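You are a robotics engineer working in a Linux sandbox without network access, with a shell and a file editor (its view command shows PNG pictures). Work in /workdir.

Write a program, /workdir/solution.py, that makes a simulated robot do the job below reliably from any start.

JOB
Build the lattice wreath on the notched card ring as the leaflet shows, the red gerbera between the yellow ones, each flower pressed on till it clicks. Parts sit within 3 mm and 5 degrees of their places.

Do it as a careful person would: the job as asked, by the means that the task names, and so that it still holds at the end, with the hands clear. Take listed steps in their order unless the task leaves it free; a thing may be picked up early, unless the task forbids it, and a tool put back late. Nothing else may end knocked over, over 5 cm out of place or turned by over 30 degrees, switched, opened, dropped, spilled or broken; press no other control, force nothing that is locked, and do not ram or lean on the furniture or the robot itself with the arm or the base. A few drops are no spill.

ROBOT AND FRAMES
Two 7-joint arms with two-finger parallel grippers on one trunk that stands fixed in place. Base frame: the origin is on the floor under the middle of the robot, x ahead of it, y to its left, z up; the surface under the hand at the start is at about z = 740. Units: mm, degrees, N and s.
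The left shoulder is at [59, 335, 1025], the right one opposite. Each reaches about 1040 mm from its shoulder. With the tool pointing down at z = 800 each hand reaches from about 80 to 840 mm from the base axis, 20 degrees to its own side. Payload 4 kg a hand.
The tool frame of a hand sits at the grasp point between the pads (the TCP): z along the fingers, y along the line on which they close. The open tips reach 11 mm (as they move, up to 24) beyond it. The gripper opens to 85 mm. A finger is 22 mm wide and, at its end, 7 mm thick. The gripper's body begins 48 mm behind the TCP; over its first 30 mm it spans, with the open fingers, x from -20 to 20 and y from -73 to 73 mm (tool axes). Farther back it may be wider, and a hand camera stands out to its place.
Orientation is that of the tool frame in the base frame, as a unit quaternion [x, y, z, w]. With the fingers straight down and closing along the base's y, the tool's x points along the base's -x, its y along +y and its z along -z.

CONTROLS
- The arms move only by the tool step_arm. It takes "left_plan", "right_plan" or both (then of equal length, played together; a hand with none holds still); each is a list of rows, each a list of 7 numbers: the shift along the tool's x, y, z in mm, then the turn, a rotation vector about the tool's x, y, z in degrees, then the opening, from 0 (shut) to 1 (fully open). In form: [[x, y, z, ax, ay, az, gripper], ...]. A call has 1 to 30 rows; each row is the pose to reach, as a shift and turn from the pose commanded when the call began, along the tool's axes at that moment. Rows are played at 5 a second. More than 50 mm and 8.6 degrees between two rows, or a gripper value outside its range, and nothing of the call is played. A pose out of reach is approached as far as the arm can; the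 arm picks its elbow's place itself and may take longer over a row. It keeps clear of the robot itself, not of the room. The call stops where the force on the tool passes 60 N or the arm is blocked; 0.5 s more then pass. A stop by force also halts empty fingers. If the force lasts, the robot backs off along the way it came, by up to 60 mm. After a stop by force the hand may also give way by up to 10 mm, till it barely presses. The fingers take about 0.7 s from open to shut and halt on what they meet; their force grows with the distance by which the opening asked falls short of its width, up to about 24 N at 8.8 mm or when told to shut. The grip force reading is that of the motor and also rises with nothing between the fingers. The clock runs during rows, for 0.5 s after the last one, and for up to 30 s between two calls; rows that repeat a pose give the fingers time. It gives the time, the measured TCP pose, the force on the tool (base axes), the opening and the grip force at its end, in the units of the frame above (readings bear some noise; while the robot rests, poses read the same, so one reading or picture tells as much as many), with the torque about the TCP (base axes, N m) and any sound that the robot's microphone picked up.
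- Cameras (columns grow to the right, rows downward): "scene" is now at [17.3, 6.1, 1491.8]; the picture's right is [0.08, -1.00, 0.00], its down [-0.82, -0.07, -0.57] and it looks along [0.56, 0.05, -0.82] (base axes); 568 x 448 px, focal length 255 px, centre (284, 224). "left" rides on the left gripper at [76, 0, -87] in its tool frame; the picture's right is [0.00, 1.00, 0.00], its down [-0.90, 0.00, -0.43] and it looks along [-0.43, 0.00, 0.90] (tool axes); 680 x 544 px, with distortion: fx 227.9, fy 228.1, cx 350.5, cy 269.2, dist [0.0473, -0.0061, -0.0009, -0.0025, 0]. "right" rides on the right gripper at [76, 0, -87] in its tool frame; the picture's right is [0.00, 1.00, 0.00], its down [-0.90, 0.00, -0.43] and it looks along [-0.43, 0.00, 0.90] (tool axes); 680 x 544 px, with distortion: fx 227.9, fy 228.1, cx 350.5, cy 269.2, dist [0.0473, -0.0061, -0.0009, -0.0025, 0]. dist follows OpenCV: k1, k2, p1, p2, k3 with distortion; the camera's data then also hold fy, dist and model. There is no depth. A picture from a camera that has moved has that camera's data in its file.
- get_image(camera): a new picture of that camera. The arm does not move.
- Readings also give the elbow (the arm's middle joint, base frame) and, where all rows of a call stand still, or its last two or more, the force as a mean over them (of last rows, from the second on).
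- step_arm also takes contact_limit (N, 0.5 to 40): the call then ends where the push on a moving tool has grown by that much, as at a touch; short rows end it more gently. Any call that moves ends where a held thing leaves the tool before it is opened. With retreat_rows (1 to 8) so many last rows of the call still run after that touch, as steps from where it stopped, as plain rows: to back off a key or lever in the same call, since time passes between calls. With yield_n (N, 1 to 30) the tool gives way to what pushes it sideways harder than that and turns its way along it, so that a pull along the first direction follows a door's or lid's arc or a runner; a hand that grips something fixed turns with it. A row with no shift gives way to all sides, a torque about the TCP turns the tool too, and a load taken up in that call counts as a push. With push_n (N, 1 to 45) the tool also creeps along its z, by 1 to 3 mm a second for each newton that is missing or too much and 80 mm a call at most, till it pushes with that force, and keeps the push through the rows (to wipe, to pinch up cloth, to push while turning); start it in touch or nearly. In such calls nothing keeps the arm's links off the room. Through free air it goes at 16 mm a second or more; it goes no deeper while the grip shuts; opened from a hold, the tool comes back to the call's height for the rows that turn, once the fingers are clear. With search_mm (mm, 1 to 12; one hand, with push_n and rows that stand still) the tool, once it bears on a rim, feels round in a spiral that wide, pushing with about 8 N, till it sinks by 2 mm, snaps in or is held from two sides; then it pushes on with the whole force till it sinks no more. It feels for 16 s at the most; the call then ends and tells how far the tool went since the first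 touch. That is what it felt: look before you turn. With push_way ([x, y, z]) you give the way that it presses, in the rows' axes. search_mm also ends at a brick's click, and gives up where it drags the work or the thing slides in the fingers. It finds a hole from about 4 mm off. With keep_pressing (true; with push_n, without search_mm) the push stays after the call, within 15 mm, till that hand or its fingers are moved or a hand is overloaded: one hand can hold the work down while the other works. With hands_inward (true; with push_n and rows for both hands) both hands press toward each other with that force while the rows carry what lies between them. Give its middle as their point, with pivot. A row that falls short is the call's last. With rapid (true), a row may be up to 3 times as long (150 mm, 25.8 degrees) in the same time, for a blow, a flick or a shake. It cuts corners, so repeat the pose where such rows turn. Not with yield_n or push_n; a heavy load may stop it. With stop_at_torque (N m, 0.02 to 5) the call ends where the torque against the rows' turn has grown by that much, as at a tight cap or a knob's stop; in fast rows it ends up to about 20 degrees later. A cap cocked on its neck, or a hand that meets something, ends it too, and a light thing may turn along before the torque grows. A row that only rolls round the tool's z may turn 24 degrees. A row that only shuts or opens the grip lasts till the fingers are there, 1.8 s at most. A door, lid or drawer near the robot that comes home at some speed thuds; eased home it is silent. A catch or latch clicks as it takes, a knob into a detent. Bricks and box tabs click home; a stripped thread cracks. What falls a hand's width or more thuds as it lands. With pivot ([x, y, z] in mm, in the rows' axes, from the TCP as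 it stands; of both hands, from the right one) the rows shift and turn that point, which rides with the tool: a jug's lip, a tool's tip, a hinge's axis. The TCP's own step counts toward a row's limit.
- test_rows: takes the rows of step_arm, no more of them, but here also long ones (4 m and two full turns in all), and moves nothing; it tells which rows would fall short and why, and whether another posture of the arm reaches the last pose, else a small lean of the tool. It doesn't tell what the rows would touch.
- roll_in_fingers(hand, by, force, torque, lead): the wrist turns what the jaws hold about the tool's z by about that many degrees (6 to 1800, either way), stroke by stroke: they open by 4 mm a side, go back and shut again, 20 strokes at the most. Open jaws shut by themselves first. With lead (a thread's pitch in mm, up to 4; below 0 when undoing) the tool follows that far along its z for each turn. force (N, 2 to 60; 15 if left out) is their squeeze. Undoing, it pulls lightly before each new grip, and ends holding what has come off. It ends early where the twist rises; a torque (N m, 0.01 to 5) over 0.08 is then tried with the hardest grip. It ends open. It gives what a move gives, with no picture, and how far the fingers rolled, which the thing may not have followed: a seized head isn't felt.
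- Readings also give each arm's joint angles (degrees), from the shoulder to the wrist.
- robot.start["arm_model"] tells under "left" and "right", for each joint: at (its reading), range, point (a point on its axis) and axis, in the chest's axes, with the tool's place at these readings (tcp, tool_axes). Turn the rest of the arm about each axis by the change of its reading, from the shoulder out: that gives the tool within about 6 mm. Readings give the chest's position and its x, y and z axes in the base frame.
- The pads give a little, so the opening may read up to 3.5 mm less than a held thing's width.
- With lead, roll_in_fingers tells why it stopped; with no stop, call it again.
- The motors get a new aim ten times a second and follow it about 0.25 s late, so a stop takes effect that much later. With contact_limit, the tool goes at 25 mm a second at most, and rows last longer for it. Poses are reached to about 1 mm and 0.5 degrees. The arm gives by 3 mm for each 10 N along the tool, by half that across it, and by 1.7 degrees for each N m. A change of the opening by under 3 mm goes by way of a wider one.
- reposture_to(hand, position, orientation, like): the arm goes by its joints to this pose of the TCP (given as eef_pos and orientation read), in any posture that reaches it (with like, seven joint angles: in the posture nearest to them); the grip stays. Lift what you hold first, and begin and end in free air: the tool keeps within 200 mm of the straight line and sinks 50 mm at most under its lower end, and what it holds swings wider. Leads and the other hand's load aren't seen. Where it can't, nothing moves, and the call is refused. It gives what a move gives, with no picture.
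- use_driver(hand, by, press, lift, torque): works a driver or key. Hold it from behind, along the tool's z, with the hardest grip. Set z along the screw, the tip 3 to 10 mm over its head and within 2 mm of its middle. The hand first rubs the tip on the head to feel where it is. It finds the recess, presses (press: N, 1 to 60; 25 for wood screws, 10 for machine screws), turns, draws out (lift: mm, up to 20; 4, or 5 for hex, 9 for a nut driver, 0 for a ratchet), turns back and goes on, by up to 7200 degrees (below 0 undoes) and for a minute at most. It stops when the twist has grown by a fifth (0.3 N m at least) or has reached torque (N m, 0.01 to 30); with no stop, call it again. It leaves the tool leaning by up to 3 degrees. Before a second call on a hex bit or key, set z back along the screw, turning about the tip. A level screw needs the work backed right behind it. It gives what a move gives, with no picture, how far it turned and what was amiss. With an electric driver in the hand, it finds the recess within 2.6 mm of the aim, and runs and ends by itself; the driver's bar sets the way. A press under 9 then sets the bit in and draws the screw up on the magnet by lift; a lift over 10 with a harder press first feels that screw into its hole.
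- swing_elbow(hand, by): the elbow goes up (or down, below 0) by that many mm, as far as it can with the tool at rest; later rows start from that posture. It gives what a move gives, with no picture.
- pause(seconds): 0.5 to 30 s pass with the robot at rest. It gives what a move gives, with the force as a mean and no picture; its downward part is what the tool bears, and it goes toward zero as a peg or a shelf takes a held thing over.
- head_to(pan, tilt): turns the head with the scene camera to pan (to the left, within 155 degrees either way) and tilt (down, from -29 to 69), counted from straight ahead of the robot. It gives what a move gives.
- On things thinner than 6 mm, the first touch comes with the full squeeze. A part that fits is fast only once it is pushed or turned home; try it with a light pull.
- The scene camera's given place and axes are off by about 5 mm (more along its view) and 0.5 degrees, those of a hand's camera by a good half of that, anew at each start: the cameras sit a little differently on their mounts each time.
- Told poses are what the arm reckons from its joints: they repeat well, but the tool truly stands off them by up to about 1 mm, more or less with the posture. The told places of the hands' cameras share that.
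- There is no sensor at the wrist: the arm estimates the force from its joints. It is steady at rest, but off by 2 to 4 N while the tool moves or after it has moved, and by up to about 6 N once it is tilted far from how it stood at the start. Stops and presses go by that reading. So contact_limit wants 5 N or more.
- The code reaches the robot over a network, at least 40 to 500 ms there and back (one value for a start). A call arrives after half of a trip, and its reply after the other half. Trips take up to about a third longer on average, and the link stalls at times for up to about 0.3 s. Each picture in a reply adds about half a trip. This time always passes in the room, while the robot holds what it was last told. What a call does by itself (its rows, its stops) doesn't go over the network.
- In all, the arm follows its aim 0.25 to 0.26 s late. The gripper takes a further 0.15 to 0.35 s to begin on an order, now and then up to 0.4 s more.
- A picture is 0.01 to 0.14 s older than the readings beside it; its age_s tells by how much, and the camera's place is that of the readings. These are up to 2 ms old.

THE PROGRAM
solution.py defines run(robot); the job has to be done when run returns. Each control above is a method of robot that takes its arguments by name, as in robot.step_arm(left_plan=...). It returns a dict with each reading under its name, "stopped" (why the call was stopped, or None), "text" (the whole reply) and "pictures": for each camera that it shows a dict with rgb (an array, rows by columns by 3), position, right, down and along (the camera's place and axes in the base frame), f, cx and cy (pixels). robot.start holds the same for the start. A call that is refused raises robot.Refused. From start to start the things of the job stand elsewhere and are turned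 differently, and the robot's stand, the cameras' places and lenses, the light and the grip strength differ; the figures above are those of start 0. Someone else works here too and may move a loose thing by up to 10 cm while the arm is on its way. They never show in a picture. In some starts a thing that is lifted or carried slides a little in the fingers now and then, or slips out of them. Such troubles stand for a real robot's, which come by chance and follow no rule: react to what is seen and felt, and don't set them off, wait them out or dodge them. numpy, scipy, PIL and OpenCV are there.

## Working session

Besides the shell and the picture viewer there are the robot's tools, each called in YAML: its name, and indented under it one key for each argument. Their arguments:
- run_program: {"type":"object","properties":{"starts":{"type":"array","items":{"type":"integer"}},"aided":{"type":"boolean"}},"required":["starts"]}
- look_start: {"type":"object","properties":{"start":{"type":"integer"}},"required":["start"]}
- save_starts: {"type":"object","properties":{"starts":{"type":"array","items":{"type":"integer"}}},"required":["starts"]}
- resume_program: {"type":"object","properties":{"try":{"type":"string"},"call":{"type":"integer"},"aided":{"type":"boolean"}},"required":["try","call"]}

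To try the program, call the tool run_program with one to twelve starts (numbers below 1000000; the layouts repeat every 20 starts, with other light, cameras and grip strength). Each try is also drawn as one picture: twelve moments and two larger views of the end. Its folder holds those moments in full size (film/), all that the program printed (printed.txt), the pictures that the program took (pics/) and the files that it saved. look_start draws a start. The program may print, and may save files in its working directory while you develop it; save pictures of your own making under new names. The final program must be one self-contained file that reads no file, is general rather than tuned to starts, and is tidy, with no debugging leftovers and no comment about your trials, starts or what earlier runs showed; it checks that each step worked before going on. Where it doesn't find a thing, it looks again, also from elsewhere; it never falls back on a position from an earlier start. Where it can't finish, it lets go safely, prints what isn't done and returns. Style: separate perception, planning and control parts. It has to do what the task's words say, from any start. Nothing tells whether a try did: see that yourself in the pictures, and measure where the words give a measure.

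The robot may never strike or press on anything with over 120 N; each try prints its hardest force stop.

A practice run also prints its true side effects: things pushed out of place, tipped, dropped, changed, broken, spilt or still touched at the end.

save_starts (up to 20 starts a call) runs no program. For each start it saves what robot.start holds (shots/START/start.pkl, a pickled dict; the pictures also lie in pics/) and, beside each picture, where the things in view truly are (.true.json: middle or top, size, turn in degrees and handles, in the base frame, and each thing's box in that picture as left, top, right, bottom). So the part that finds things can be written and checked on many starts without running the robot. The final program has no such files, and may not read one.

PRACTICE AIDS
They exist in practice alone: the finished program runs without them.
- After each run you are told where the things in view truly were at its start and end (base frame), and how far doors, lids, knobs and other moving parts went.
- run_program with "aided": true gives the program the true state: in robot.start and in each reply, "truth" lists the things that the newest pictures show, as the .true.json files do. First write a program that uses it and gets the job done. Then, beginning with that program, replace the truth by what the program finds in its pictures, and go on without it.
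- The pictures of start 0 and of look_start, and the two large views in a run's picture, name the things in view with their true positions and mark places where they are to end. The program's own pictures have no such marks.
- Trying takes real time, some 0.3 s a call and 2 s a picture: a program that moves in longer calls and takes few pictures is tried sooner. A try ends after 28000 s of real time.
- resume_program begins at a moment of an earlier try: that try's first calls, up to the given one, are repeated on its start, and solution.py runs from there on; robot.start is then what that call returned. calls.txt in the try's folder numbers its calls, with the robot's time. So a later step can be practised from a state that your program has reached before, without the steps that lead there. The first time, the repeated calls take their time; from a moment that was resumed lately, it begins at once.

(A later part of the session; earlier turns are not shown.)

```bash
cd /workdir; cat src/a_model.py src/b_view.py
```

```text
"""Builds the lattice wreath: two layers of sticks, the plait, four ferns, five flowers.

The file has five parts: the model of the kit and the robot, perception, planning,
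control, and the job that ties them together. Units are mm, degrees and newtons.
"""
from dataclasses import dataclass
from functools import cached_property

import cv2
import numpy as np
from scipy import ndimage
from scipy.optimize import least_squares
from scipy.spatial.transform import Rotation

# ======================================================================================
# Model: the kit, the robot and a little geometry
# ======================================================================================

TABLE = 740.0                       # each arm's heights are shifted so that this holds

RING_OUTER, RING_INNER, RING_HEIGHT = 144.0, 116.0, 20.0
NOTCH_PITCH, NOTCH_WIDTH, NOTCH_PLAY = 38.0, 8.3, 1.5
STICK_LENGTH = {"short": 226.0, "long": 264.0}
STICK_RADIUS = 3.5
LAYER_HEIGHT = (8.5, 15.5)          # of the sticks' axes, in the deep and shallow notches

PEG_CIRCLE, PEG_HEIGHT = 130.0, 53.0
PEG_ANGLES = (-8.5, -45.0, -81.5, 116.5, 153.5)
PLAIT_WIDTH, PLAIT_HEIGHT, EYELET_HEIGHT = 33.0, 14.0, 15.0
COLLAR_RADIUS, HOLE_RADIUS, COLLAR_HEIGHT = 8.0, 3.4, 9.0
LEAF_STATIONS = (8, 15, 25, 35, 45, 55, 65, 75, 85, 95, 101)    # from the collar's middle
LEAF_HALF_WIDTHS = (1.5, 7, 13, 16, 17, 16.5, 14, 10, 6, 2, 0)
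LEAF_HEIGHT = 3.0
FLOWER_RADIUS = {"yellow": 27.5, "red": 27.5, "white": 22.0}
PETAL_HEIGHT, FLOWER_SEAT = 19.2, 43.0

# What the leaflet shows, by peg: the fern's turn from the outward direction, the flower.
FERN_TURNS = {0: 100.3, 2: -100.3, 3: -100.3, 4: 100.3}
FLOWER_COLOURS = {0: "yellow", 1: "red", 2: "yellow", 3: "white", 4: "white"}

SIDE = {"left": 1.0, "right": -1.0}
SHOULDER = np.array([59.0, 335.0, 1025.0])
ARM_FOLDED, ARM_SPAN = 285.0, 722.0 # how near to the shoulder, and how far, the wrist gets
WRIST_TO_TCP, FULL_OPENING = 310.0, 85.0
TOOL_DOWN = np.diag([-1.0, 1.0, -1.0])
CAMERA_PLACE = np.array([76.2, 0.0, -86.8])
CAMERA_AXES = np.array([[0, 1, 0], [-0.90278, 0, -0.4301], [-0.4301, 0, 0.90278]]).T
UP = np.array([0.0, 0.0, 1.0])


def unit(vector):
    return vector / (np.linalg.norm(vector, axis=-1, keepdims=True) + 1e-12)


def heading(angle):
    """The level unit vector(s) at this angle from the x axis."""
    angle = np.radians(angle)
    return np.stack([np.cos(angle), np.sin(angle), np.zeros_like(angle)], axis=-1)


def angle_of(vector):
    return float(np.degrees(np.arctan2(vector[1], vector[0])))


def wrap(angle, period=360.0):
    return (angle + period / 2) % period - period / 2


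def turn(vector):
    return Rotation.from_rotvec(np.array(vector, float), degrees=True).as_matrix()


def turn_vector(matrix):
    return Rotation.from_matrix(matrix).as_rotvec(degrees=True)


def at_height(point, height):
    """The point above or below this one that lies so high over the table."""
    return np.array([point[0], point[1], TABLE + height])


def level_distance(a, b):
    return np.linalg.norm((np.asarray(a) - b)[..., :2], axis=-1)


def segment_distance(points, a, b):
    """Distance of points from the segment a-b, seen from above."""
    span, offset = (b - a)[:2], (points - a)[..., :2]
    share = np.clip(offset @ span / (span @ span + 1e-9), 0, 1)
    return np.linalg.norm(offset - share[..., None] * span, axis=-1)


def tip_reach(opening):
    """How far the finger tips stand beyond the TCP at this opening."""
    return np.sqrt(57.15 ** 2 - (opening / 2 - 5.5) ** 2) - 32.9


@dataclass
class Frame:
    """A rigid placement: its origin and its axes, as columns."""
    origin: np.ndarray
    axes: np.ndarray

    @staticmethod
    def level(origin, yaw):
        return Frame(np.array(origin, float), turn(UP * yaw))

    def __call__(self, points):
        return np.asarray(points, float) @ self.axes.T + self.origin

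    def __matmul__(self, other):
        return Frame(self(other.origin), self.axes @ other.axes)

    def inverse(self):
        return Frame(-self.origin @ self.axes, self.axes.T)

    def moved(self, shift, rotation=(0, 0, 0)):
        """Shifted, and turned about its own origin, along the outer axes."""
        return Frame(self.origin + shift, turn(rotation) @ self.axes)

    def turned_about(self, pivot, rotation):
        return Frame(pivot + turn(rotation) @ (self.origin - pivot), turn(rotation) @ self.axes)

    @property
    def yaw(self):
        return angle_of(self.axes[:, 0])

    @property
    def tilt(self):
        return float(np.degrees(np.arccos(np.clip(self.axes[2, 2], -1, 1))))


@dataclass(eq=False)
class Part:
    """A piece of the kit and where it is.

    A stick's frame is at its middle, x along it. A fern's is under its collar, x towards
    the leaf's tip. A flower's is under its hub, and the plait's under its middle.
    """
    kind: str                       # short, long, stick (either), fern, plait, or a colour
    frame: Frame
    length: float = 0.0             # of a stick, as far as it was seen

    @property
    def place(self):
        return self.frame.origin

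    @property
    def family(self):
        return family_of(self.kind)

    @property
    def ends(self):
        if self.kind == "fern":
            return self.frame([[0, 0, 0], [LEAF_STATIONS[-1], 0, 0]])
        return self.frame([[-self.length / 2, 0, 0], [self.length / 2, 0, 0]])

    @property
    def middle(self):
        return self.ends.mean(axis=0)

    def is_at(self, other):
        """Whether the two are sightings of the same thing."""
        if self.family != other.family:
            return False
        if self.family != "stick":
            return level_distance(self.middle, other.middle) < 28
        apart = min(segment_distance(self.place, *other.ends),
                    segment_distance(other.place, *self.ends))
        return apart < 12 and abs(wrap(self.frame.yaw - other.frame.yaw, 180)) < 8


def family_of(kind):
    return "stick" if kind in STICK_LENGTH else "flower" if kind in FLOWER_RADIUS else kind


@dataclass(frozen=True)
class Slot:
    """A pair of notches. Layer 0 runs along the ring's y, layer 1 along its x."""
    layer: int
    index: int

    @property
    def kind(self):
        return "short" if abs(self.index) == 2 else "long"

    @property
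    def frame(self):
        yaw = 90.0 * (1 - self.layer)
        across = heading(yaw + 90) * NOTCH_PITCH * self.index
        return Frame.level(across + UP * LAYER_HEIGHT[self.layer], yaw)

    @property
    def free_span(self):
        """Half of the length over which the stick is clear of the ring."""
        return float(np.sqrt(RING_INNER ** 2 - (NOTCH_PITCH * self.index) ** 2))


SLOTS = [Slot(layer, index) for layer in (0, 1) for index in (0, -1, 1, -2, 2)]
PEGS = heading(np.array(PEG_ANGLES)) * PEG_CIRCLE


def stick_between(a, b, whole):
    along = unit(b - a)
    across = unit(np.cross(UP, along))
    length = float(np.linalg.norm(b - a))
    kind = next((name for name, full in STICK_LENGTH.items()
                 if abs(full - length) < 13 and (whole or name == "long")), "stick")
    axes = np.column_stack([along, across, np.cross(along, across)])
    return Part(kind, Frame((a + b) / 2, axes), length)


# ======================================================================================
# Perception: pictures
# ======================================================================================

def blur(image, sigma):
    return cv2.GaussianBlur(np.asarray(image, np.float32), (0, 0), sigma)


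def ramp(values, low, high):
    return np.clip((values - low) / (high - low), 0, 1).astype(np.float32)


def correlate(image, kernel):
    return cv2.filter2D(np.asarray(image, np.float32), -1, kernel.astype(np.float32),
                        borderType=cv2.BORDER_CONSTANT)


def band(inner, outer, scale, extent=None):
    """A kernel that averages over the distances from inner to outer."""
    half = int(np.ceil((extent or outer) * scale)) + 1
    radius = np.hypot(*np.mgrid[-half:half + 1, -half:half + 1])
    kernel = np.clip(outer * scale - radius + 0.5, 0, 1)
    if inner > 0:
        kernel = kernel * np.clip(radius - inner * scale + 0.5, 0, 1)
    return kernel / kernel.sum()


def row_peaks(scores):
    """For each row: where it is highest, to a fraction of a step, and how high."""
    index = scores[:, 1:-1].argmax(axis=1) + 1
    before, top, after = (scores[np.arange(len(scores)), index + k] for k in (-1, 0, 1))
    fraction = np.clip((before - after) / (2 * (before - 2 * top + after) - 1e-9), -1, 1)
    return index + fraction, np.where(top >= np.maximum(before, after), top, 0.0)


class Grid:
    """Evenly spaced points on a frame's x-y plane: rows along x, columns along y."""

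    def __init__(self, frame, half_x, half_y, scale):
        self.frame, self.scale = frame, scale
        self.x, self.y = (np.arange(-int(half * scale), int(half * scale) + 1) / scale
                          for half in (half_x, half_y))
        self.points = (frame.origin + self.x[:, None, None] * frame.axes[:, 0]
                       + self.y[None, :, None] * frame.axes[:, 1])

    def within(self, reach):
        """The cells that are no farther from the middle than this, along x and along y."""
        return np.hypot(self.x[:, None] / (reach[0] + 1), self.y / (reach[1] + 1)) < 1

    def peak(self, score):
        """The point with the highest score, and that score."""
        inner = score[1:-1, 1:-1]
        i, j = np.unravel_index(inner.argmax(), inner.shape)
        (di, dj), _ = row_peaks(np.array([score[i:i + 3, j + 1], score[i + 1, j:j + 3]]))
        point = self.frame([self.x[i] + di / self.scale, self.y[j] + dj / self.scale, 0])
        return point, float(inner[i, j])

    def peaks(self, score, least, apart):
        """The cells with the locally highest scores, best first."""
        size = 2 * int(apart * self.scale) + 1
        tops = (score >= ndimage.maximum_filter(score, size)) & (score > least)
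        return sorted(map(tuple, np.argwhere(tops)), key=lambda cell: -score[cell])


class View:
    """A picture with its camera. Colours are taken relative to the table's green."""

    def __init__(self, picture, mount=np.zeros(6), height_error=0.0, opening=None):
        self.rgb = np.asarray(picture["rgb"])
        self.focal = np.array([picture["f"], picture.get("fy", picture["f"])], float)
        self.middle = np.array([picture["cx"], picture["cy"]], float) - 0.5
        self.distortion = np.array(picture.get("dist", np.zeros(5)), float)
        self.opening = opening
        axes = np.column_stack([picture["right"], picture["down"], picture["along"]])
        self.told = Frame(picture["position"] - UP * height_error, turn(turn_vector(axes)))
        self.tool = self.told @ Frame(CAMERA_PLACE, CAMERA_AXES).inverse()
        self.camera = self.mounted(mount)

    def mounted(self, mount):
        """The camera's frame if it is so far off its nominal seat."""
        return self.told @ Frame(mount[:3], turn(mount[3:]))

    def project(self, points, camera=None):
        camera = camera or self.camera
        local = (points - camera.origin) @ camera.axes
        depth = np.maximum(local[..., 2], 1e-3)
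        x, y = np.clip(local[..., 0] / depth, -2, 2), np.clip(local[..., 1] / depth, -2, 2)
        k1, k2, p1, p2, k3 = self.distortion
        r2 = x * x + y * y
        gain = 1 + r2 * (k1 + r2 * (k2 + r2 * k3))
        bent = [x * gain + 2 * p1 * x * y + p2 * (r2 + 2 * x * x),
                y * gain + 2 * p2 * x * y + p1 * (r2 + 2 * y * y)]
        return np.stack(bent, axis=-1) * self.focal + self.middle

    @staticmethod
    def read(image, pixels):
        return cv2.remap(image, pixels.astype(np.float32), None, cv2.INTER_LINEAR)

    def sample(self, points, *images):
        """The images' values at a two-dimensional array of points in space."""
        pixels = self.project(points)
        values = [self.read(image, pixels) for image in images]
        return values if len(values) > 1 else values[0]

    def footprint(self, height, scale):
        """A level grid over what the picture shows well enough."""
        drop = self.camera.origin[2] - TABLE
        ahead = self.camera.origin + self.camera.axes[:, 2] * drop
        half = min(1.5 * drop, 750.0)
        return Grid(Frame.level(at_height(ahead, height), 0), half, half, scale)

    @cached_property
    def clear(self):
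        """One where the picture shows the room, zero on the gripper and the border."""
        mask = np.zeros(self.rgb.shape[:2], np.float32)
        mask[2:-2, 2:-2] = 1
        if self.opening is None:
            return mask
        half, tip = self.opening / 2, tip_reach(self.opening)
        boxes = [(12.5, half - 0.5, half + 9, tip - 40, tip + 1),
                 (11, half + 5, half + 17, tip - 45, tip - 3),
                 (17, half - 0.5, half + 30, tip - 52, tip - 36),
                 (22, half * 0.6 - 1, half + 38, tip - 75, tip - 46),
                 (25, 0, 110, -90, -46)]
        for side in (-1, 1):
            for x, y0, y1, z0, z1 in boxes:
                corners = [[a, side * b, c] for a in (-x, x) for b in (y0, y1) for c in (z0, z1)]
                pixels = self.project(self.tool(corners)).round().astype(np.int32)
                cv2.fillConvexPoly(mask, cv2.convexHull(pixels), 0)
        return mask

    @cached_property
    def smooth(self):
        return blur(self.rgb, 0.6)

    @cached_property
    def table_colour(self):
        some = self.smooth[::3, ::3][self.clear[::3, ::3] > 0]
        red, green, blue = np.log(some + 8).T
        table = ((green > red + 0.015) & (green > blue + 0.05) & (green < blue + 0.36)
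                 & (green > 4.2) & (green < 5.55))
        return np.median(some[table] if table.sum() > 50 else some, axis=0)

    @cached_property
    def relative(self):
        """The logarithm of each colour channel over that of the table."""
        return np.log((self.smooth + 8) / (self.table_colour + 8))

    @cached_property
    def warm(self):
        """Red over green: high on card, wood, brass and petals."""
        return (self.relative[..., 0] - self.relative[..., 1]) * self.clear

    @cached_property
    def rich(self):
        """Green over blue: high on what is yellow or leaf green, below zero on white."""
        return (self.relative[..., 1] - self.relative[..., 2]) * self.clear

    @cached_property
    def bright(self):
        return self.smooth[..., 0] * 0.7 + self.smooth[..., 1] * 0.3

    @cached_property
    def straw(self):
        """About zero on the table and one on a stick, on its lit side as on its shaded one."""
        weights = np.array([2, 0, -1], np.float32)
        table = self.table_colour @ weights
        return (self.smooth @ weights - table) / np.clip(350 - table, 90, 1.6 * table) * self.clear

    @cached_property
    def leafy(self):
        """Near one on the ferns."""
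        red, green = self.smooth[..., 0], self.smooth[..., 1]
        return (ramp(self.rich - 1.2 * self.warm, 0.06, 0.18) * ramp(green - red, 4, 12)
                * ramp(self.warm - 0.2 * np.minimum(self.rich, 0.3), 0.07, 0.02))

    @cached_property
    def bare(self):
        """Near one on the bare table."""
        return ramp(np.hypot(1.3 * self.warm, self.rich), 0.17, 0.11) * self.clear


def triangulate(views, points):
    """The point nearest to the sight lines through these points, and their miss."""
    across = [np.eye(3) - np.outer(ray, ray)
              for ray in (unit(p - view.camera.origin) for view, p in zip(views, points))]
    point = np.linalg.solve(sum(across), sum(m @ p for m, p in zip(across, points)))
    return point, max(np.linalg.norm(m @ (point - p)) for m, p in zip(across, points))


def resting_point(view, point, height):
    """A triangulated point, put at this height if it is about there: it then lies flat."""
    return seen_at(view, point, height) if point[2] < TABLE + height + 4 else point


def seen_at(view, point, height):
    """Where the sight line through a point is so high over the table."""
    eye = view.camera.origin
    return eye + (point - eye) * (TABLE + height - eye[2]) / (point[2] - eye[2])
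```

```bash
cd /workdir; cat src/c_ring.py; cat src/e_plan.py
```

```text
# ======================================================================================
# Perception: the ring, the lattice in it, and the hand cameras' seats
# ======================================================================================

@dataclass
class Edges:
    """Model points, each with a line in the picture on which it was found."""
    points: np.ndarray
    pixels: np.ndarray
    normals: np.ndarray
    glare: np.ndarray               # one where a bright face may look too large
    expected: int

    def __add__(self, other):
        arrays = ("points", "pixels", "normals", "glare")
        return Edges(*(np.concatenate([getattr(self, a), getattr(other, a)]) for a in arrays),
                     self.expected + other.expected)

    def misses(self, view, frame, spread, camera=None):
        offsets = view.project(frame(self.points), camera) - self.pixels
        return (offsets * self.normals).sum(axis=1) + spread * self.glare


def find_hoops(view):
    """Middles of the ring-sized hoops in view, as (point, roughness of the surface)."""
    grid = view.footprint(RING_HEIGHT - 4, 0.33)
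    warm, bare, clear = view.sample(grid.points, view.warm, view.bare, view.clear)
    solid = ramp(warm, 0.04, 0.11)

    def share(image, inner, outer):
        kernel = band(inner, outer, grid.scale)
        return correlate(image, kernel) / np.maximum(correlate(clear, kernel), 0.4)

    score = (share(solid, RING_INNER + 3, RING_OUTER - 3) - 1
             + 0.5 * share(bare, 75, RING_INNER - 8)
             + 0.5 * share(bare, RING_OUTER + 5, RING_OUTER + 20))
    circles = heading(np.arange(0, 360.0)) * np.arange(123, 138.0, 2)[:, None, None]
    hoops = []
    for cell in grid.peaks(score, 0.42, 100):
        bright, seen = view.sample(grid.points[cell] + circles, view.bright, view.clear)
        grain = np.abs(np.log((bright + 8) / (np.roll(bright, 2, axis=1) + 8)))
        hoops.append((at_height(grid.points[cell], 0), float(np.percentile(grain[seen > 0.5], 40))))
    return hoops


def ring_outline(filled):
    """Points on the edges of the ring's top face, with normals that lead off the face."""
    points, normals = [], []
    outward = heading(np.arange(1, 360, 2.0))
    for radius, sign in ((RING_OUTER, 1), (RING_INNER, -1)):
        to_notch = np.abs(np.abs(outward[:, :2, None]) * radius - NOTCH_PITCH * np.arange(3))
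        whole = to_notch.min(axis=(1, 2)) > 6.5
        points += list(outward[whole] * radius)
        normals += list(outward[whole] * sign)
    for slot in SLOTS:
        if slot in filled:
            continue
        frame, end = slot.frame, STICK_LENGTH[slot.kind] / 2 + NOTCH_PLAY
        for way in (-1, 1):
            for side in (-1, 1):
                for along in np.arange(slot.free_span + 6, end - 2, 2.5):
                    points.append(frame([way * along, side * NOTCH_WIDTH / 2, 0]))
                    normals.append(-side * frame.axes[:, 1])
                points.append(frame([way * end, side, 0]))
                normals.append(-way * frame.axes[:, 0])
    return np.array(points) * [1, 1, 0] + UP * RING_HEIGHT, np.array(normals)


def picture_normals(view, points, normals):
    """Pixels of points on level lines, and the lines' normals in the picture."""
    pixels = view.project(points)
    along = unit(view.project(points + np.cross(normals, UP)) - pixels)
    across = view.project(points + normals) - pixels
    return pixels, unit(across - along * (across * along).sum(axis=1, keepdims=True))


def match_outline(view, ring, filled, reach):
    """Looks for the top face's edges within so many pixels of where they should be."""
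    points, normals = ring_outline(filled)
    pixels, across = picture_normals(view, ring(points), normals @ ring.axes.T)
    steps = np.arange(-reach - 1, reach + 1.01, 0.5)
    lines = pixels[:, None] + across[:, None] * steps[:, None]
    values = view.read(view.bright, lines)
    seen = view.read(view.clear, lines).min(axis=1) > 0.99
    index, drop = row_peaks(values[:, :-3] - values[:, 3:])
    pixels = pixels + across * (steps[0] + 0.5 * (index + 1.5))[:, None]
    found = seen & (drop > 6)
    return Edges(points[found], pixels[found], across[found], np.ones(found.sum()), seen.sum())


def stick_middles(view, points, along, reach):
    """Looks sideways from each point for a stick: its middle, if found, and if in sight."""
    across = unit(np.cross(along, points - view.camera.origin))
    steps = np.arange(-reach - 5.5, reach + 5.51, 0.5)
    straw, clear = view.sample(points[:, None] + across[:, None] * steps[:, None],
                               view.straw, view.clear)
    rise = straw[:, 6:] - straw[:, :-6]
    up, down = np.maximum(rise[:, :-14], 0), np.maximum(-rise[:, 14:], 0)
    index, contrast = row_peaks(2 * up * down / (up + down + 1e-6))
    middles = points + across * (steps[0] + 0.5 * (index + 10))[:, None]
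    seen = clear.min(axis=1) > 0.99
    return middles, seen & (contrast > max(0.15, 0.55 * np.percentile(contrast * seen, 94))), seen


def match_lattice(view, ring, filled, reach):
    """Looks for the laid sticks within so many mm of where they should be."""
    rows = [(slot.frame, np.arange(8 - slot.free_span, slot.free_span - 8, 5)) for slot in filled]
    points = np.concatenate([f.origin + np.outer(x, f.axes[:, 0]) for f, x in rows])
    along = np.concatenate([np.tile(f.axes[:, 0], (len(x), 1)) for f, x in rows]) @ ring.axes.T
    middles, found, seen = stick_middles(view, ring(points), along, reach)
    pixels, across = picture_normals(view, middles, np.cross(UP, along))
    return Edges(points[found], pixels[found], across[found], np.zeros(found.sum()), seen.sum())


def fit_ring(view, ring, filled=(), covered=False, slack=1.0):
    """Refines the ring's frame on its edges and its sticks; None if they aren't there.

    Slack is how far, in mm, the camera's own place may be off.
    """
    change = np.zeros(7)
    stiffness = np.array([0.01, 0.01, 3 / slack, 20 / slack, 20 / slack, 0.05, 3])
    for reach in (6, 3, 2):
        frame = ring.moved(change[:3], change[3:6])
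        edges = match_lattice(view, frame, filled, reach) if filled else None
        if not covered:
            outline = match_outline(view, frame, filled, reach)
            edges = edges + outline if edges else outline
        if len(edges.points) < 40:
            return None

        def misses(x):
            return edges.misses(view, ring.moved(x[:3], x[3:6]), x[6])

        change = least_squares(lambda x: np.r_[misses(x), x * stiffness], change,
                               loss="soft_l1", f_scale=0.3, max_nfev=25).x
    if (np.abs(misses(change)) < 0.8).sum() < max(35, 0.42 * edges.expected):
        return None
    return ring.moved(change[:3], change[3:6]), edges


def best_ring_yaw(view, middle, near, filled):
    """The turn, within 45 degrees of near, at which the notches or the sticks show."""
    def evidence(yaw):
        ring, total = Frame.level(middle, yaw), 0.0
        for slot in filled or SLOTS:
            if filled:
                along, lift, image = np.arange(-80.0, 81, 8), 0.0, view.straw
            else:
                along = np.outer([-1, 1], slot.free_span + np.arange(4, 16, 2)).ravel()
                lift, image = RING_HEIGHT - LAYER_HEIGHT[slot.layer], -view.bright
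            local = [[[x, y, lift] for x in along] for y in (-10, 0, 10)]
            values, clear = view.sample((ring @ slot.frame)(local), image, view.clear)
            total += ((values[1] - values[::2].max(axis=0)) * clear.min(axis=0)).sum()
        return total
    return max(near + np.arange(-45, 45, 1.5), key=evidence)


def locate_ring(view, guess, filled=(), covered=False, slack=1.0, search=False):
    """The ring's frame and edges in this view, looked for afresh if it has moved."""
    fit = None if search else fit_ring(view, guess, filled, covered, slack)
    if fit and level_distance(fit[0].origin, guess.origin) < 3:
        return fit
    for middle, _ in find_hoops(view):
        if level_distance(middle, guess.origin) < 150:
            yaw = best_ring_yaw(view, middle, guess.yaw, filled)
            return fit_ring(view, Frame.level(middle, yaw), filled, covered, slack) or fit
    return fit


def turn_to_pegs(views, ring):
    """The notches repeat every quarter turn; the pegs tell which quarter is meant."""
    def evidence(frame):
        total = 0.0
        for view in views:
            for foot in frame(PEGS):
                shaft = foot + np.outer(np.arange(PEG_HEIGHT - 12, PEG_HEIGHT, 2), UP)
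                across = unit(np.cross(UP, foot - view.camera.origin))
                lines = shaft + across * np.array([-5, 0, 5])[:, None, None]
                warm, clear = view.sample(lines, view.warm, view.clear)
                total += (np.maximum(warm[1] - warm[::2].max(axis=0), 0) * clear.min(axis=0)).sum()
        return total
    return max((Frame.level(ring.origin, ring.yaw + 90 * k) for k in range(4)), key=evidence)


def calibrate_mount(views, guess):
    """How a hand's camera sits, from views of the empty ring: (mount, ring) or None."""
    fits = [(view, locate_ring(view, guess, slack=30, search=True)) for view in views]
    fits = [(view, *fit) for view, fit in fits if fit]
    if len(fits) < max(4, len(views) - 1):
        return None
    first = Frame.level(at_height(fits[0][1].origin, 0), fits[0][1].yaw)
    arm_stiffness = np.array([1.2, 1.2, 1.2, 6, 6, 6, 1])

    def ring_of(x):
        return first.moved([x[6], x[7], 0], UP * x[8])

    def residuals(x):
        own = x[9:].reshape(-1, 7)
        parts = [x[:6] * [0.15, 0.15, 0.15, 1.5, 1.5, 1.5], (own * arm_stiffness).ravel()]
        for (view, _, edges), error in zip(fits, own):
            camera = view.mounted(x[:6]).moved(error[:3], error[3:6])
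            misses = edges.misses(view, ring_of(x), error[6], camera)
            parts.append(misses / (1 + (misses / 0.4) ** 2) ** 0.25)
        return np.concatenate(parts)

    x = least_squares(residuals, np.zeros(9 + 7 * len(fits)), method="lm", ftol=1e-5).x
    if np.abs(x[9:].reshape(-1, 7)[:, :3]).max() > 2.0:
        return None
    return x[:6], ring_of(x)


def stick_is_seated(view, ring, slot):
    """Seen from the side, a stick that rides on a notch's rim is off its line."""
    frame = ring @ slot.frame
    along = np.arange(10 - slot.free_span, slot.free_span - 10, 3)
    points = frame.origin + np.outer(along, frame.axes[:, 0])
    middles, found, seen = stick_middles(view, points, frame.axes[:, 0], 4)
    if found.sum() < max(12, 0.4 * seen.sum()):
        return False
    across = unit(np.cross(frame.axes[:, 0], frame.origin - view.camera.origin))
    line, _ = robust_line(along[found], (middles - points)[found] @ across)
    half = STICK_LENGTH[slot.kind] / 2
    return bool(np.abs(np.polyval(line, [-half, half])).max() < 2.0)


def robust_line(x, y, tolerance=0.8):
    """The straight line that most of the points lie on, and which of them do."""
    i, j = np.triu_indices(len(x), max(1, len(x) // 4))
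    slope = (y[j] - y[i]) / (x[j] - x[i])
    misses = np.abs(y - y[i, None] - slope[:, None] * (x - x[i, None]))
    on_line = misses[np.minimum(misses, tolerance).sum(axis=1).argmin()] < tolerance
    return np.polyfit(x[on_line], y[on_line], 1), on_line


# ======================================================================================
# Planning: tool poses for looking, gripping and placing
# ======================================================================================

STICK_OPENING, FERN_OPENING, PLAIT_OPENING = 20.0, 28.0, 50.0
TRAVEL_HEIGHT = 108.0               # of the TCP: what it holds then clears the flowers
OUT_OF_REACH = 1000.0
SURVEY_HEIGHT = 250.0
SURVEY_PLACES = [(470, -250), (640, -330), (560, 30), (470, 330), (470, -520), (620, 300),
                 (400, 0), (470, 560)]


def tool_pose(place, yaw, lean=np.zeros(3)):
    """The tool pointing down; at yaw zero its camera is on the robot's side."""
    return Frame(np.array(place, float), turn(lean) @ turn(UP * yaw) @ TOOL_DOWN)


def yaw_and_lean(pose):
    axis = np.cross(-UP, pose.axes[:, 2])
    lean = unit(axis) * np.degrees(np.arctan2(np.linalg.norm(axis), -pose.axes[2, 2]))
    return angle_of(-(turn(-lean) @ pose.axes)[:, 0]), lean


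def shoulder(hand):
    return SHOULDER * [1, SIDE[hand], 1]


def stretch(hand, pose):
    """How far the wrist would be from the shoulder."""
    return float(np.linalg.norm(pose([0, 0, -WRIST_TO_TCP]) - shoulder(hand)))


def twist(hand, pose):
    """The last joint's share of the yaw, from one end of its range; 180 is the middle."""
    outward = angle_of(pose.origin - shoulder(hand))
    return SIDE[hand] * (yaw_and_lean(pose)[0] - outward) % 360


def unwound_yaw(hand, pose):
    """The pose's yaw, counted so that turning between two never crosses the joint's stop."""
    return angle_of(pose.origin - shoulder(hand)) + SIDE[hand] * twist(hand, pose)


def strain(hand, pose):
    """A cost: near zero for an easy pose, OUT_OF_REACH and more for an impossible one."""
    reach, off_middle = stretch(hand, pose), abs(twist(hand, pose) - 180)
    return (OUT_OF_REACH * (not ARM_FOLDED < reach < ARM_SPAN or off_middle > 165)
            + 0.3 * max(0, reach - 640, 320 - reach) + 1.5 * max(0, off_middle - 130)
            + 3 * np.linalg.norm(yaw_and_lean(pose)[1]))


def within_reach(hand, pose, pivot, axis=None):
    """The pose, leant about the pivot by as little as brings it within the arm's reach."""
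    if axis is None:
        axis = unit(np.cross(UP, pose.origin - shoulder(hand)))
    for angle in sorted(np.arange(-30.0, 31), key=abs):
        leant = pose.turned_about(pivot, axis * angle)
        if stretch(hand, leant.moved(UP * 30)) < ARM_SPAN - 4:
            return leant
    return pose


def look_pose(hand, eye, height, yaw):
    """The tool at this height with its camera over the point eye, or as near as it gets."""
    pose = tool_pose(at_height(eye + heading(yaw) * CAMERA_PLACE[0], height), yaw)
    while stretch(hand, pose) < ARM_FOLDED + 5:
        pose = pose.moved([5, 0, 0])
    return within_reach(hand, pose, pose.origin)


def survey_pose(hand, place):
    yaw = 90.0 * SIDE[hand]
    return look_pose(hand, at_height(place, 0) - heading(yaw) * 40, SURVEY_HEIGHT, yaw)


def rest_pose(hand):
    return tool_pose(at_height([380, 500 * SIDE[hand]], SURVEY_HEIGHT), 90.0 * SIDE[hand])


def nearer_hand(place):
    return "left" if place[1] > 0 else "right"


def calibration_poses(hand, middle):
    """Views of the ring from all round, near and far."""
    outward = angle_of(middle - shoulder(hand))
    poses = []
    for turned, height, ahead in ((45, 150, 30), (110, 85, -25), (170, 170, 35),
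                                  (230, 85, -25), (295, 130, 20)):
        yaw = outward + SIDE[hand] * turned
        poses.append(tool_pose(at_height(middle + heading(yaw) * ahead, height), yaw))
    return poses


def inspection_poses(hand, part, yaw):
    """Two poses from which to measure a part: to its side, and over it."""
    height, back = (185.0, 60) if part.family == "stick" else (85.0, 36)
    eye = part.place - heading(yaw) * back
    sides = [look_pose(hand, eye + heading(yaw + way) * (40 + height / 2), height, yaw)
             for way in (-90, 90)]
    return (min(sides, key=lambda pose: strain(hand, pose) + 0.2 * pose.origin[0]),
            look_pose(hand, eye, height, yaw))


@dataclass
class Grasp:
    pose: Frame
    opening: float                  # on the way in
    width: float                    # once the fingers hold the part
    cost: float


def finger_clutter(view, pose, width, opening):
    """How much of the room for the open fingers and their knuckles isn't over bare table."""
    def share(across, depth):
        points = [[[x, y, depth] for x in range(-14, 15, 2)] for y in (*across, *-across)]
        bare, clear = view.sample(pose(points), view.bare, view.clear)
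        return float((clear - bare).mean())

    return (share(np.arange(width / 2 + 3, opening / 2 + 11), tip_reach(width) - 4)
            + 0.3 * share(opening / 2 + np.arange(15.0, 40, 3), tip_reach(width) - 45))


def grasp_at(hand, tips, yaw, width, opening, view=None, lean=0.0, may_roll=True):
    """The grasp that has the finger tips at this point once they hold the part.

    The tool leans toward the robot by the given angle, and further if its reach needs it.
    """
    first = tool_pose(tips + UP * tip_reach(width), yaw).turned_about(tips, [0, -lean, 0])
    poses = [within_reach(hand, first, tips, first.axes[:, 1])]
    if may_roll:
        poses.append(within_reach(hand, first, tips))
    costs = [strain(hand, pose) + 300 * abs(pose.axes[2, 1]) for pose in poses]
    pose = poses[int(np.argmin(costs))]
    dip = 6 * abs(pose.axes[2, 0]) + (width / 2 + 7) * abs(pose.axes[2, 1])
    pose = pose.moved(UP * max(0, TABLE + 0.3 + dip - tips[2]))
    clutter = finger_clutter(view, pose, width, opening) if view else 0
    return Grasp(pose, opening, width, min(costs) + 200 * clutter)


def plan_grasp(hand, part, seats=(), view=None, yaw_now=None, lean=0.0):
    """The easiest grasp for taking a stick, fern or flower to one of these seats.

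    The view shows what is in the way of the fingers.
    """
    if part.family == "stick":
        # Off the middle, so that one end shows under the hand's camera, and best so that
        # the fingers will come down between the sticks of the first layer.
        options = [(part.frame([way * offset, 0, 0]) - UP * 5,
                    angle_of(-way * part.frame.axes[:, 0]), cost)
                   for way in (1, -1) for offset, cost in ((20, 0), (32, 25), (44, 30), (56, 20))]
        width, opening = 2 * STICK_RADIUS, STICK_OPENING
    elif part.kind == "fern":
        # By the collar, and best with the leaf under the hand's camera.
        options = [(part.frame(UP * 4.5) - UP * 3, part.frame.yaw + way, cost)
                   for way, cost in ((180, 0), (0, 60))]
        width, opening = 2 * COLLAR_RADIUS, FERN_OPENING
    else:
        options = [(part.place + UP * 8, yaw, 0) for yaw in np.arange(0, 360, 15.0)]
        width = 2 * FLOWER_RADIUS[part.kind]
        opening = width + 16
    grasps = []
    for tips, yaw, cost in options:
        grasp = grasp_at(hand, tips, yaw, width, opening, view, lean)
        to_tool = held_frame(grasp.pose, part).inverse()
        grasp.cost += (cost + 0.02 * abs(twist(hand, grasp.pose) - 100)
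                       + 0.5 * min((strain(hand, seat @ to_tool) for seat in seats), default=0))
        if yaw_now is not None:
            grasp.cost += 0.05 * abs(wrap(yaw - yaw_now))
        grasps.append(grasp)
    return min(grasps, key=lambda grasp: grasp.cost)


def plan_plait_grasp(hand, plait, ring, view):
    """A grasp across the plait's rim, on the side of the ring that faces this arm."""
    grasps = []
    for angle in np.arange(0, 360, 7.5):
        if np.abs(wrap(angle - np.array(PEG_ANGLES))).min() < 12:
            continue
        tips = plait(heading(angle) * PEG_CIRCLE + UP * 2.5)
        for way in (-90, 90):
            grasp = grasp_at(hand, tips, plait.yaw + angle + way, PLAIT_WIDTH, PLAIT_OPENING,
                             view, may_roll=False)
            grasp.cost += (strain(hand, ring @ plait.inverse() @ grasp.pose)
                           + 0.3 * abs(wrap(ring.yaw + angle - 135 * SIDE[hand]))
                           + 0.02 * abs(twist(hand, grasp.pose) - 100))
            grasps.append(grasp)
    return min(grasps, key=lambda grasp: grasp.cost)


def observer_pose(hand, ring, holder):
    """Where the free hand watches the eyelets that are far from the holding hand."""
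    pegs = ring(PEGS)
    far = pegs[level_distance(pegs, holder.origin) > 150].mean(axis=0) - ring.origin
    return look_pose(hand, ring.origin + unit(far) * 75, 135, angle_of(far))


def held_frame(tool, part):
    """A part's frame in the tool, once the pads have centred it and squared it up."""
    held = tool.inverse() @ part.frame
    if part.kind == "plait":
        return held
    if part.family == "stick":
        along = held.axes[:, 0] * np.sign(held.axes[0, 0])
        pitch, spin = np.degrees(np.arctan2(-along[2], along[0])), 0.0
    else:
        pitch = np.degrees(np.arctan2(-held.axes[0, 2], -held.axes[2, 2]))
        spin = -held.yaw if part.kind == "fern" else 0.0
    return Frame(held.origin * [1, 0, 1], turn([0, pitch, 0]) @ turn([180, 0, 0]) @ turn(UP * spin))


def spun(frame, angles):
    return [frame @ Frame.level([0, 0, 0], angle) for angle in angles]


def easiest_seat(hand, seats, held, tool_now):
    """The index of the seat at which the arm has it easiest with the held part."""
    poses = [seat @ held.inverse() for seat in seats]
    return int(np.argmin([strain(hand, pose) + 0.05 * abs(twist(hand, pose) - twist(hand, tool_now))
                          for pose in poses]))


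def fern_seat(peg):
    return Frame.level(PEGS[peg] + UP * (RING_HEIGHT + PLAIT_HEIGHT),
                       PEG_ANGLES[peg] + FERN_TURNS[peg])


def flower_seat(peg):
    """Turned so that the hand's camera is over the lattice."""
    return Frame.level(PEGS[peg] + UP * FLOWER_SEAT, PEG_ANGLES[peg] + 180)


def free_place(view, hand, near, ring, room=72.0):
    """A bare spot on the table that this hand reaches with ease, or None."""
    grid = view.footprint(0, 0.25)
    bare = ndimage.median_filter(view.sample(grid.points, view.bare), 2) > 0.5
    good = ndimage.distance_transform_edt(np.pad(bare, 1))[1:-1, 1:-1] > room * grid.scale
    good &= level_distance(grid.points, ring.origin) > RING_OUTER
    good &= np.abs(level_distance(grid.points, shoulder(hand)) - 480) < 170
    spots = grid.points[good]
    return spots[level_distance(spots, near).argmin()] if len(spots) else None
```

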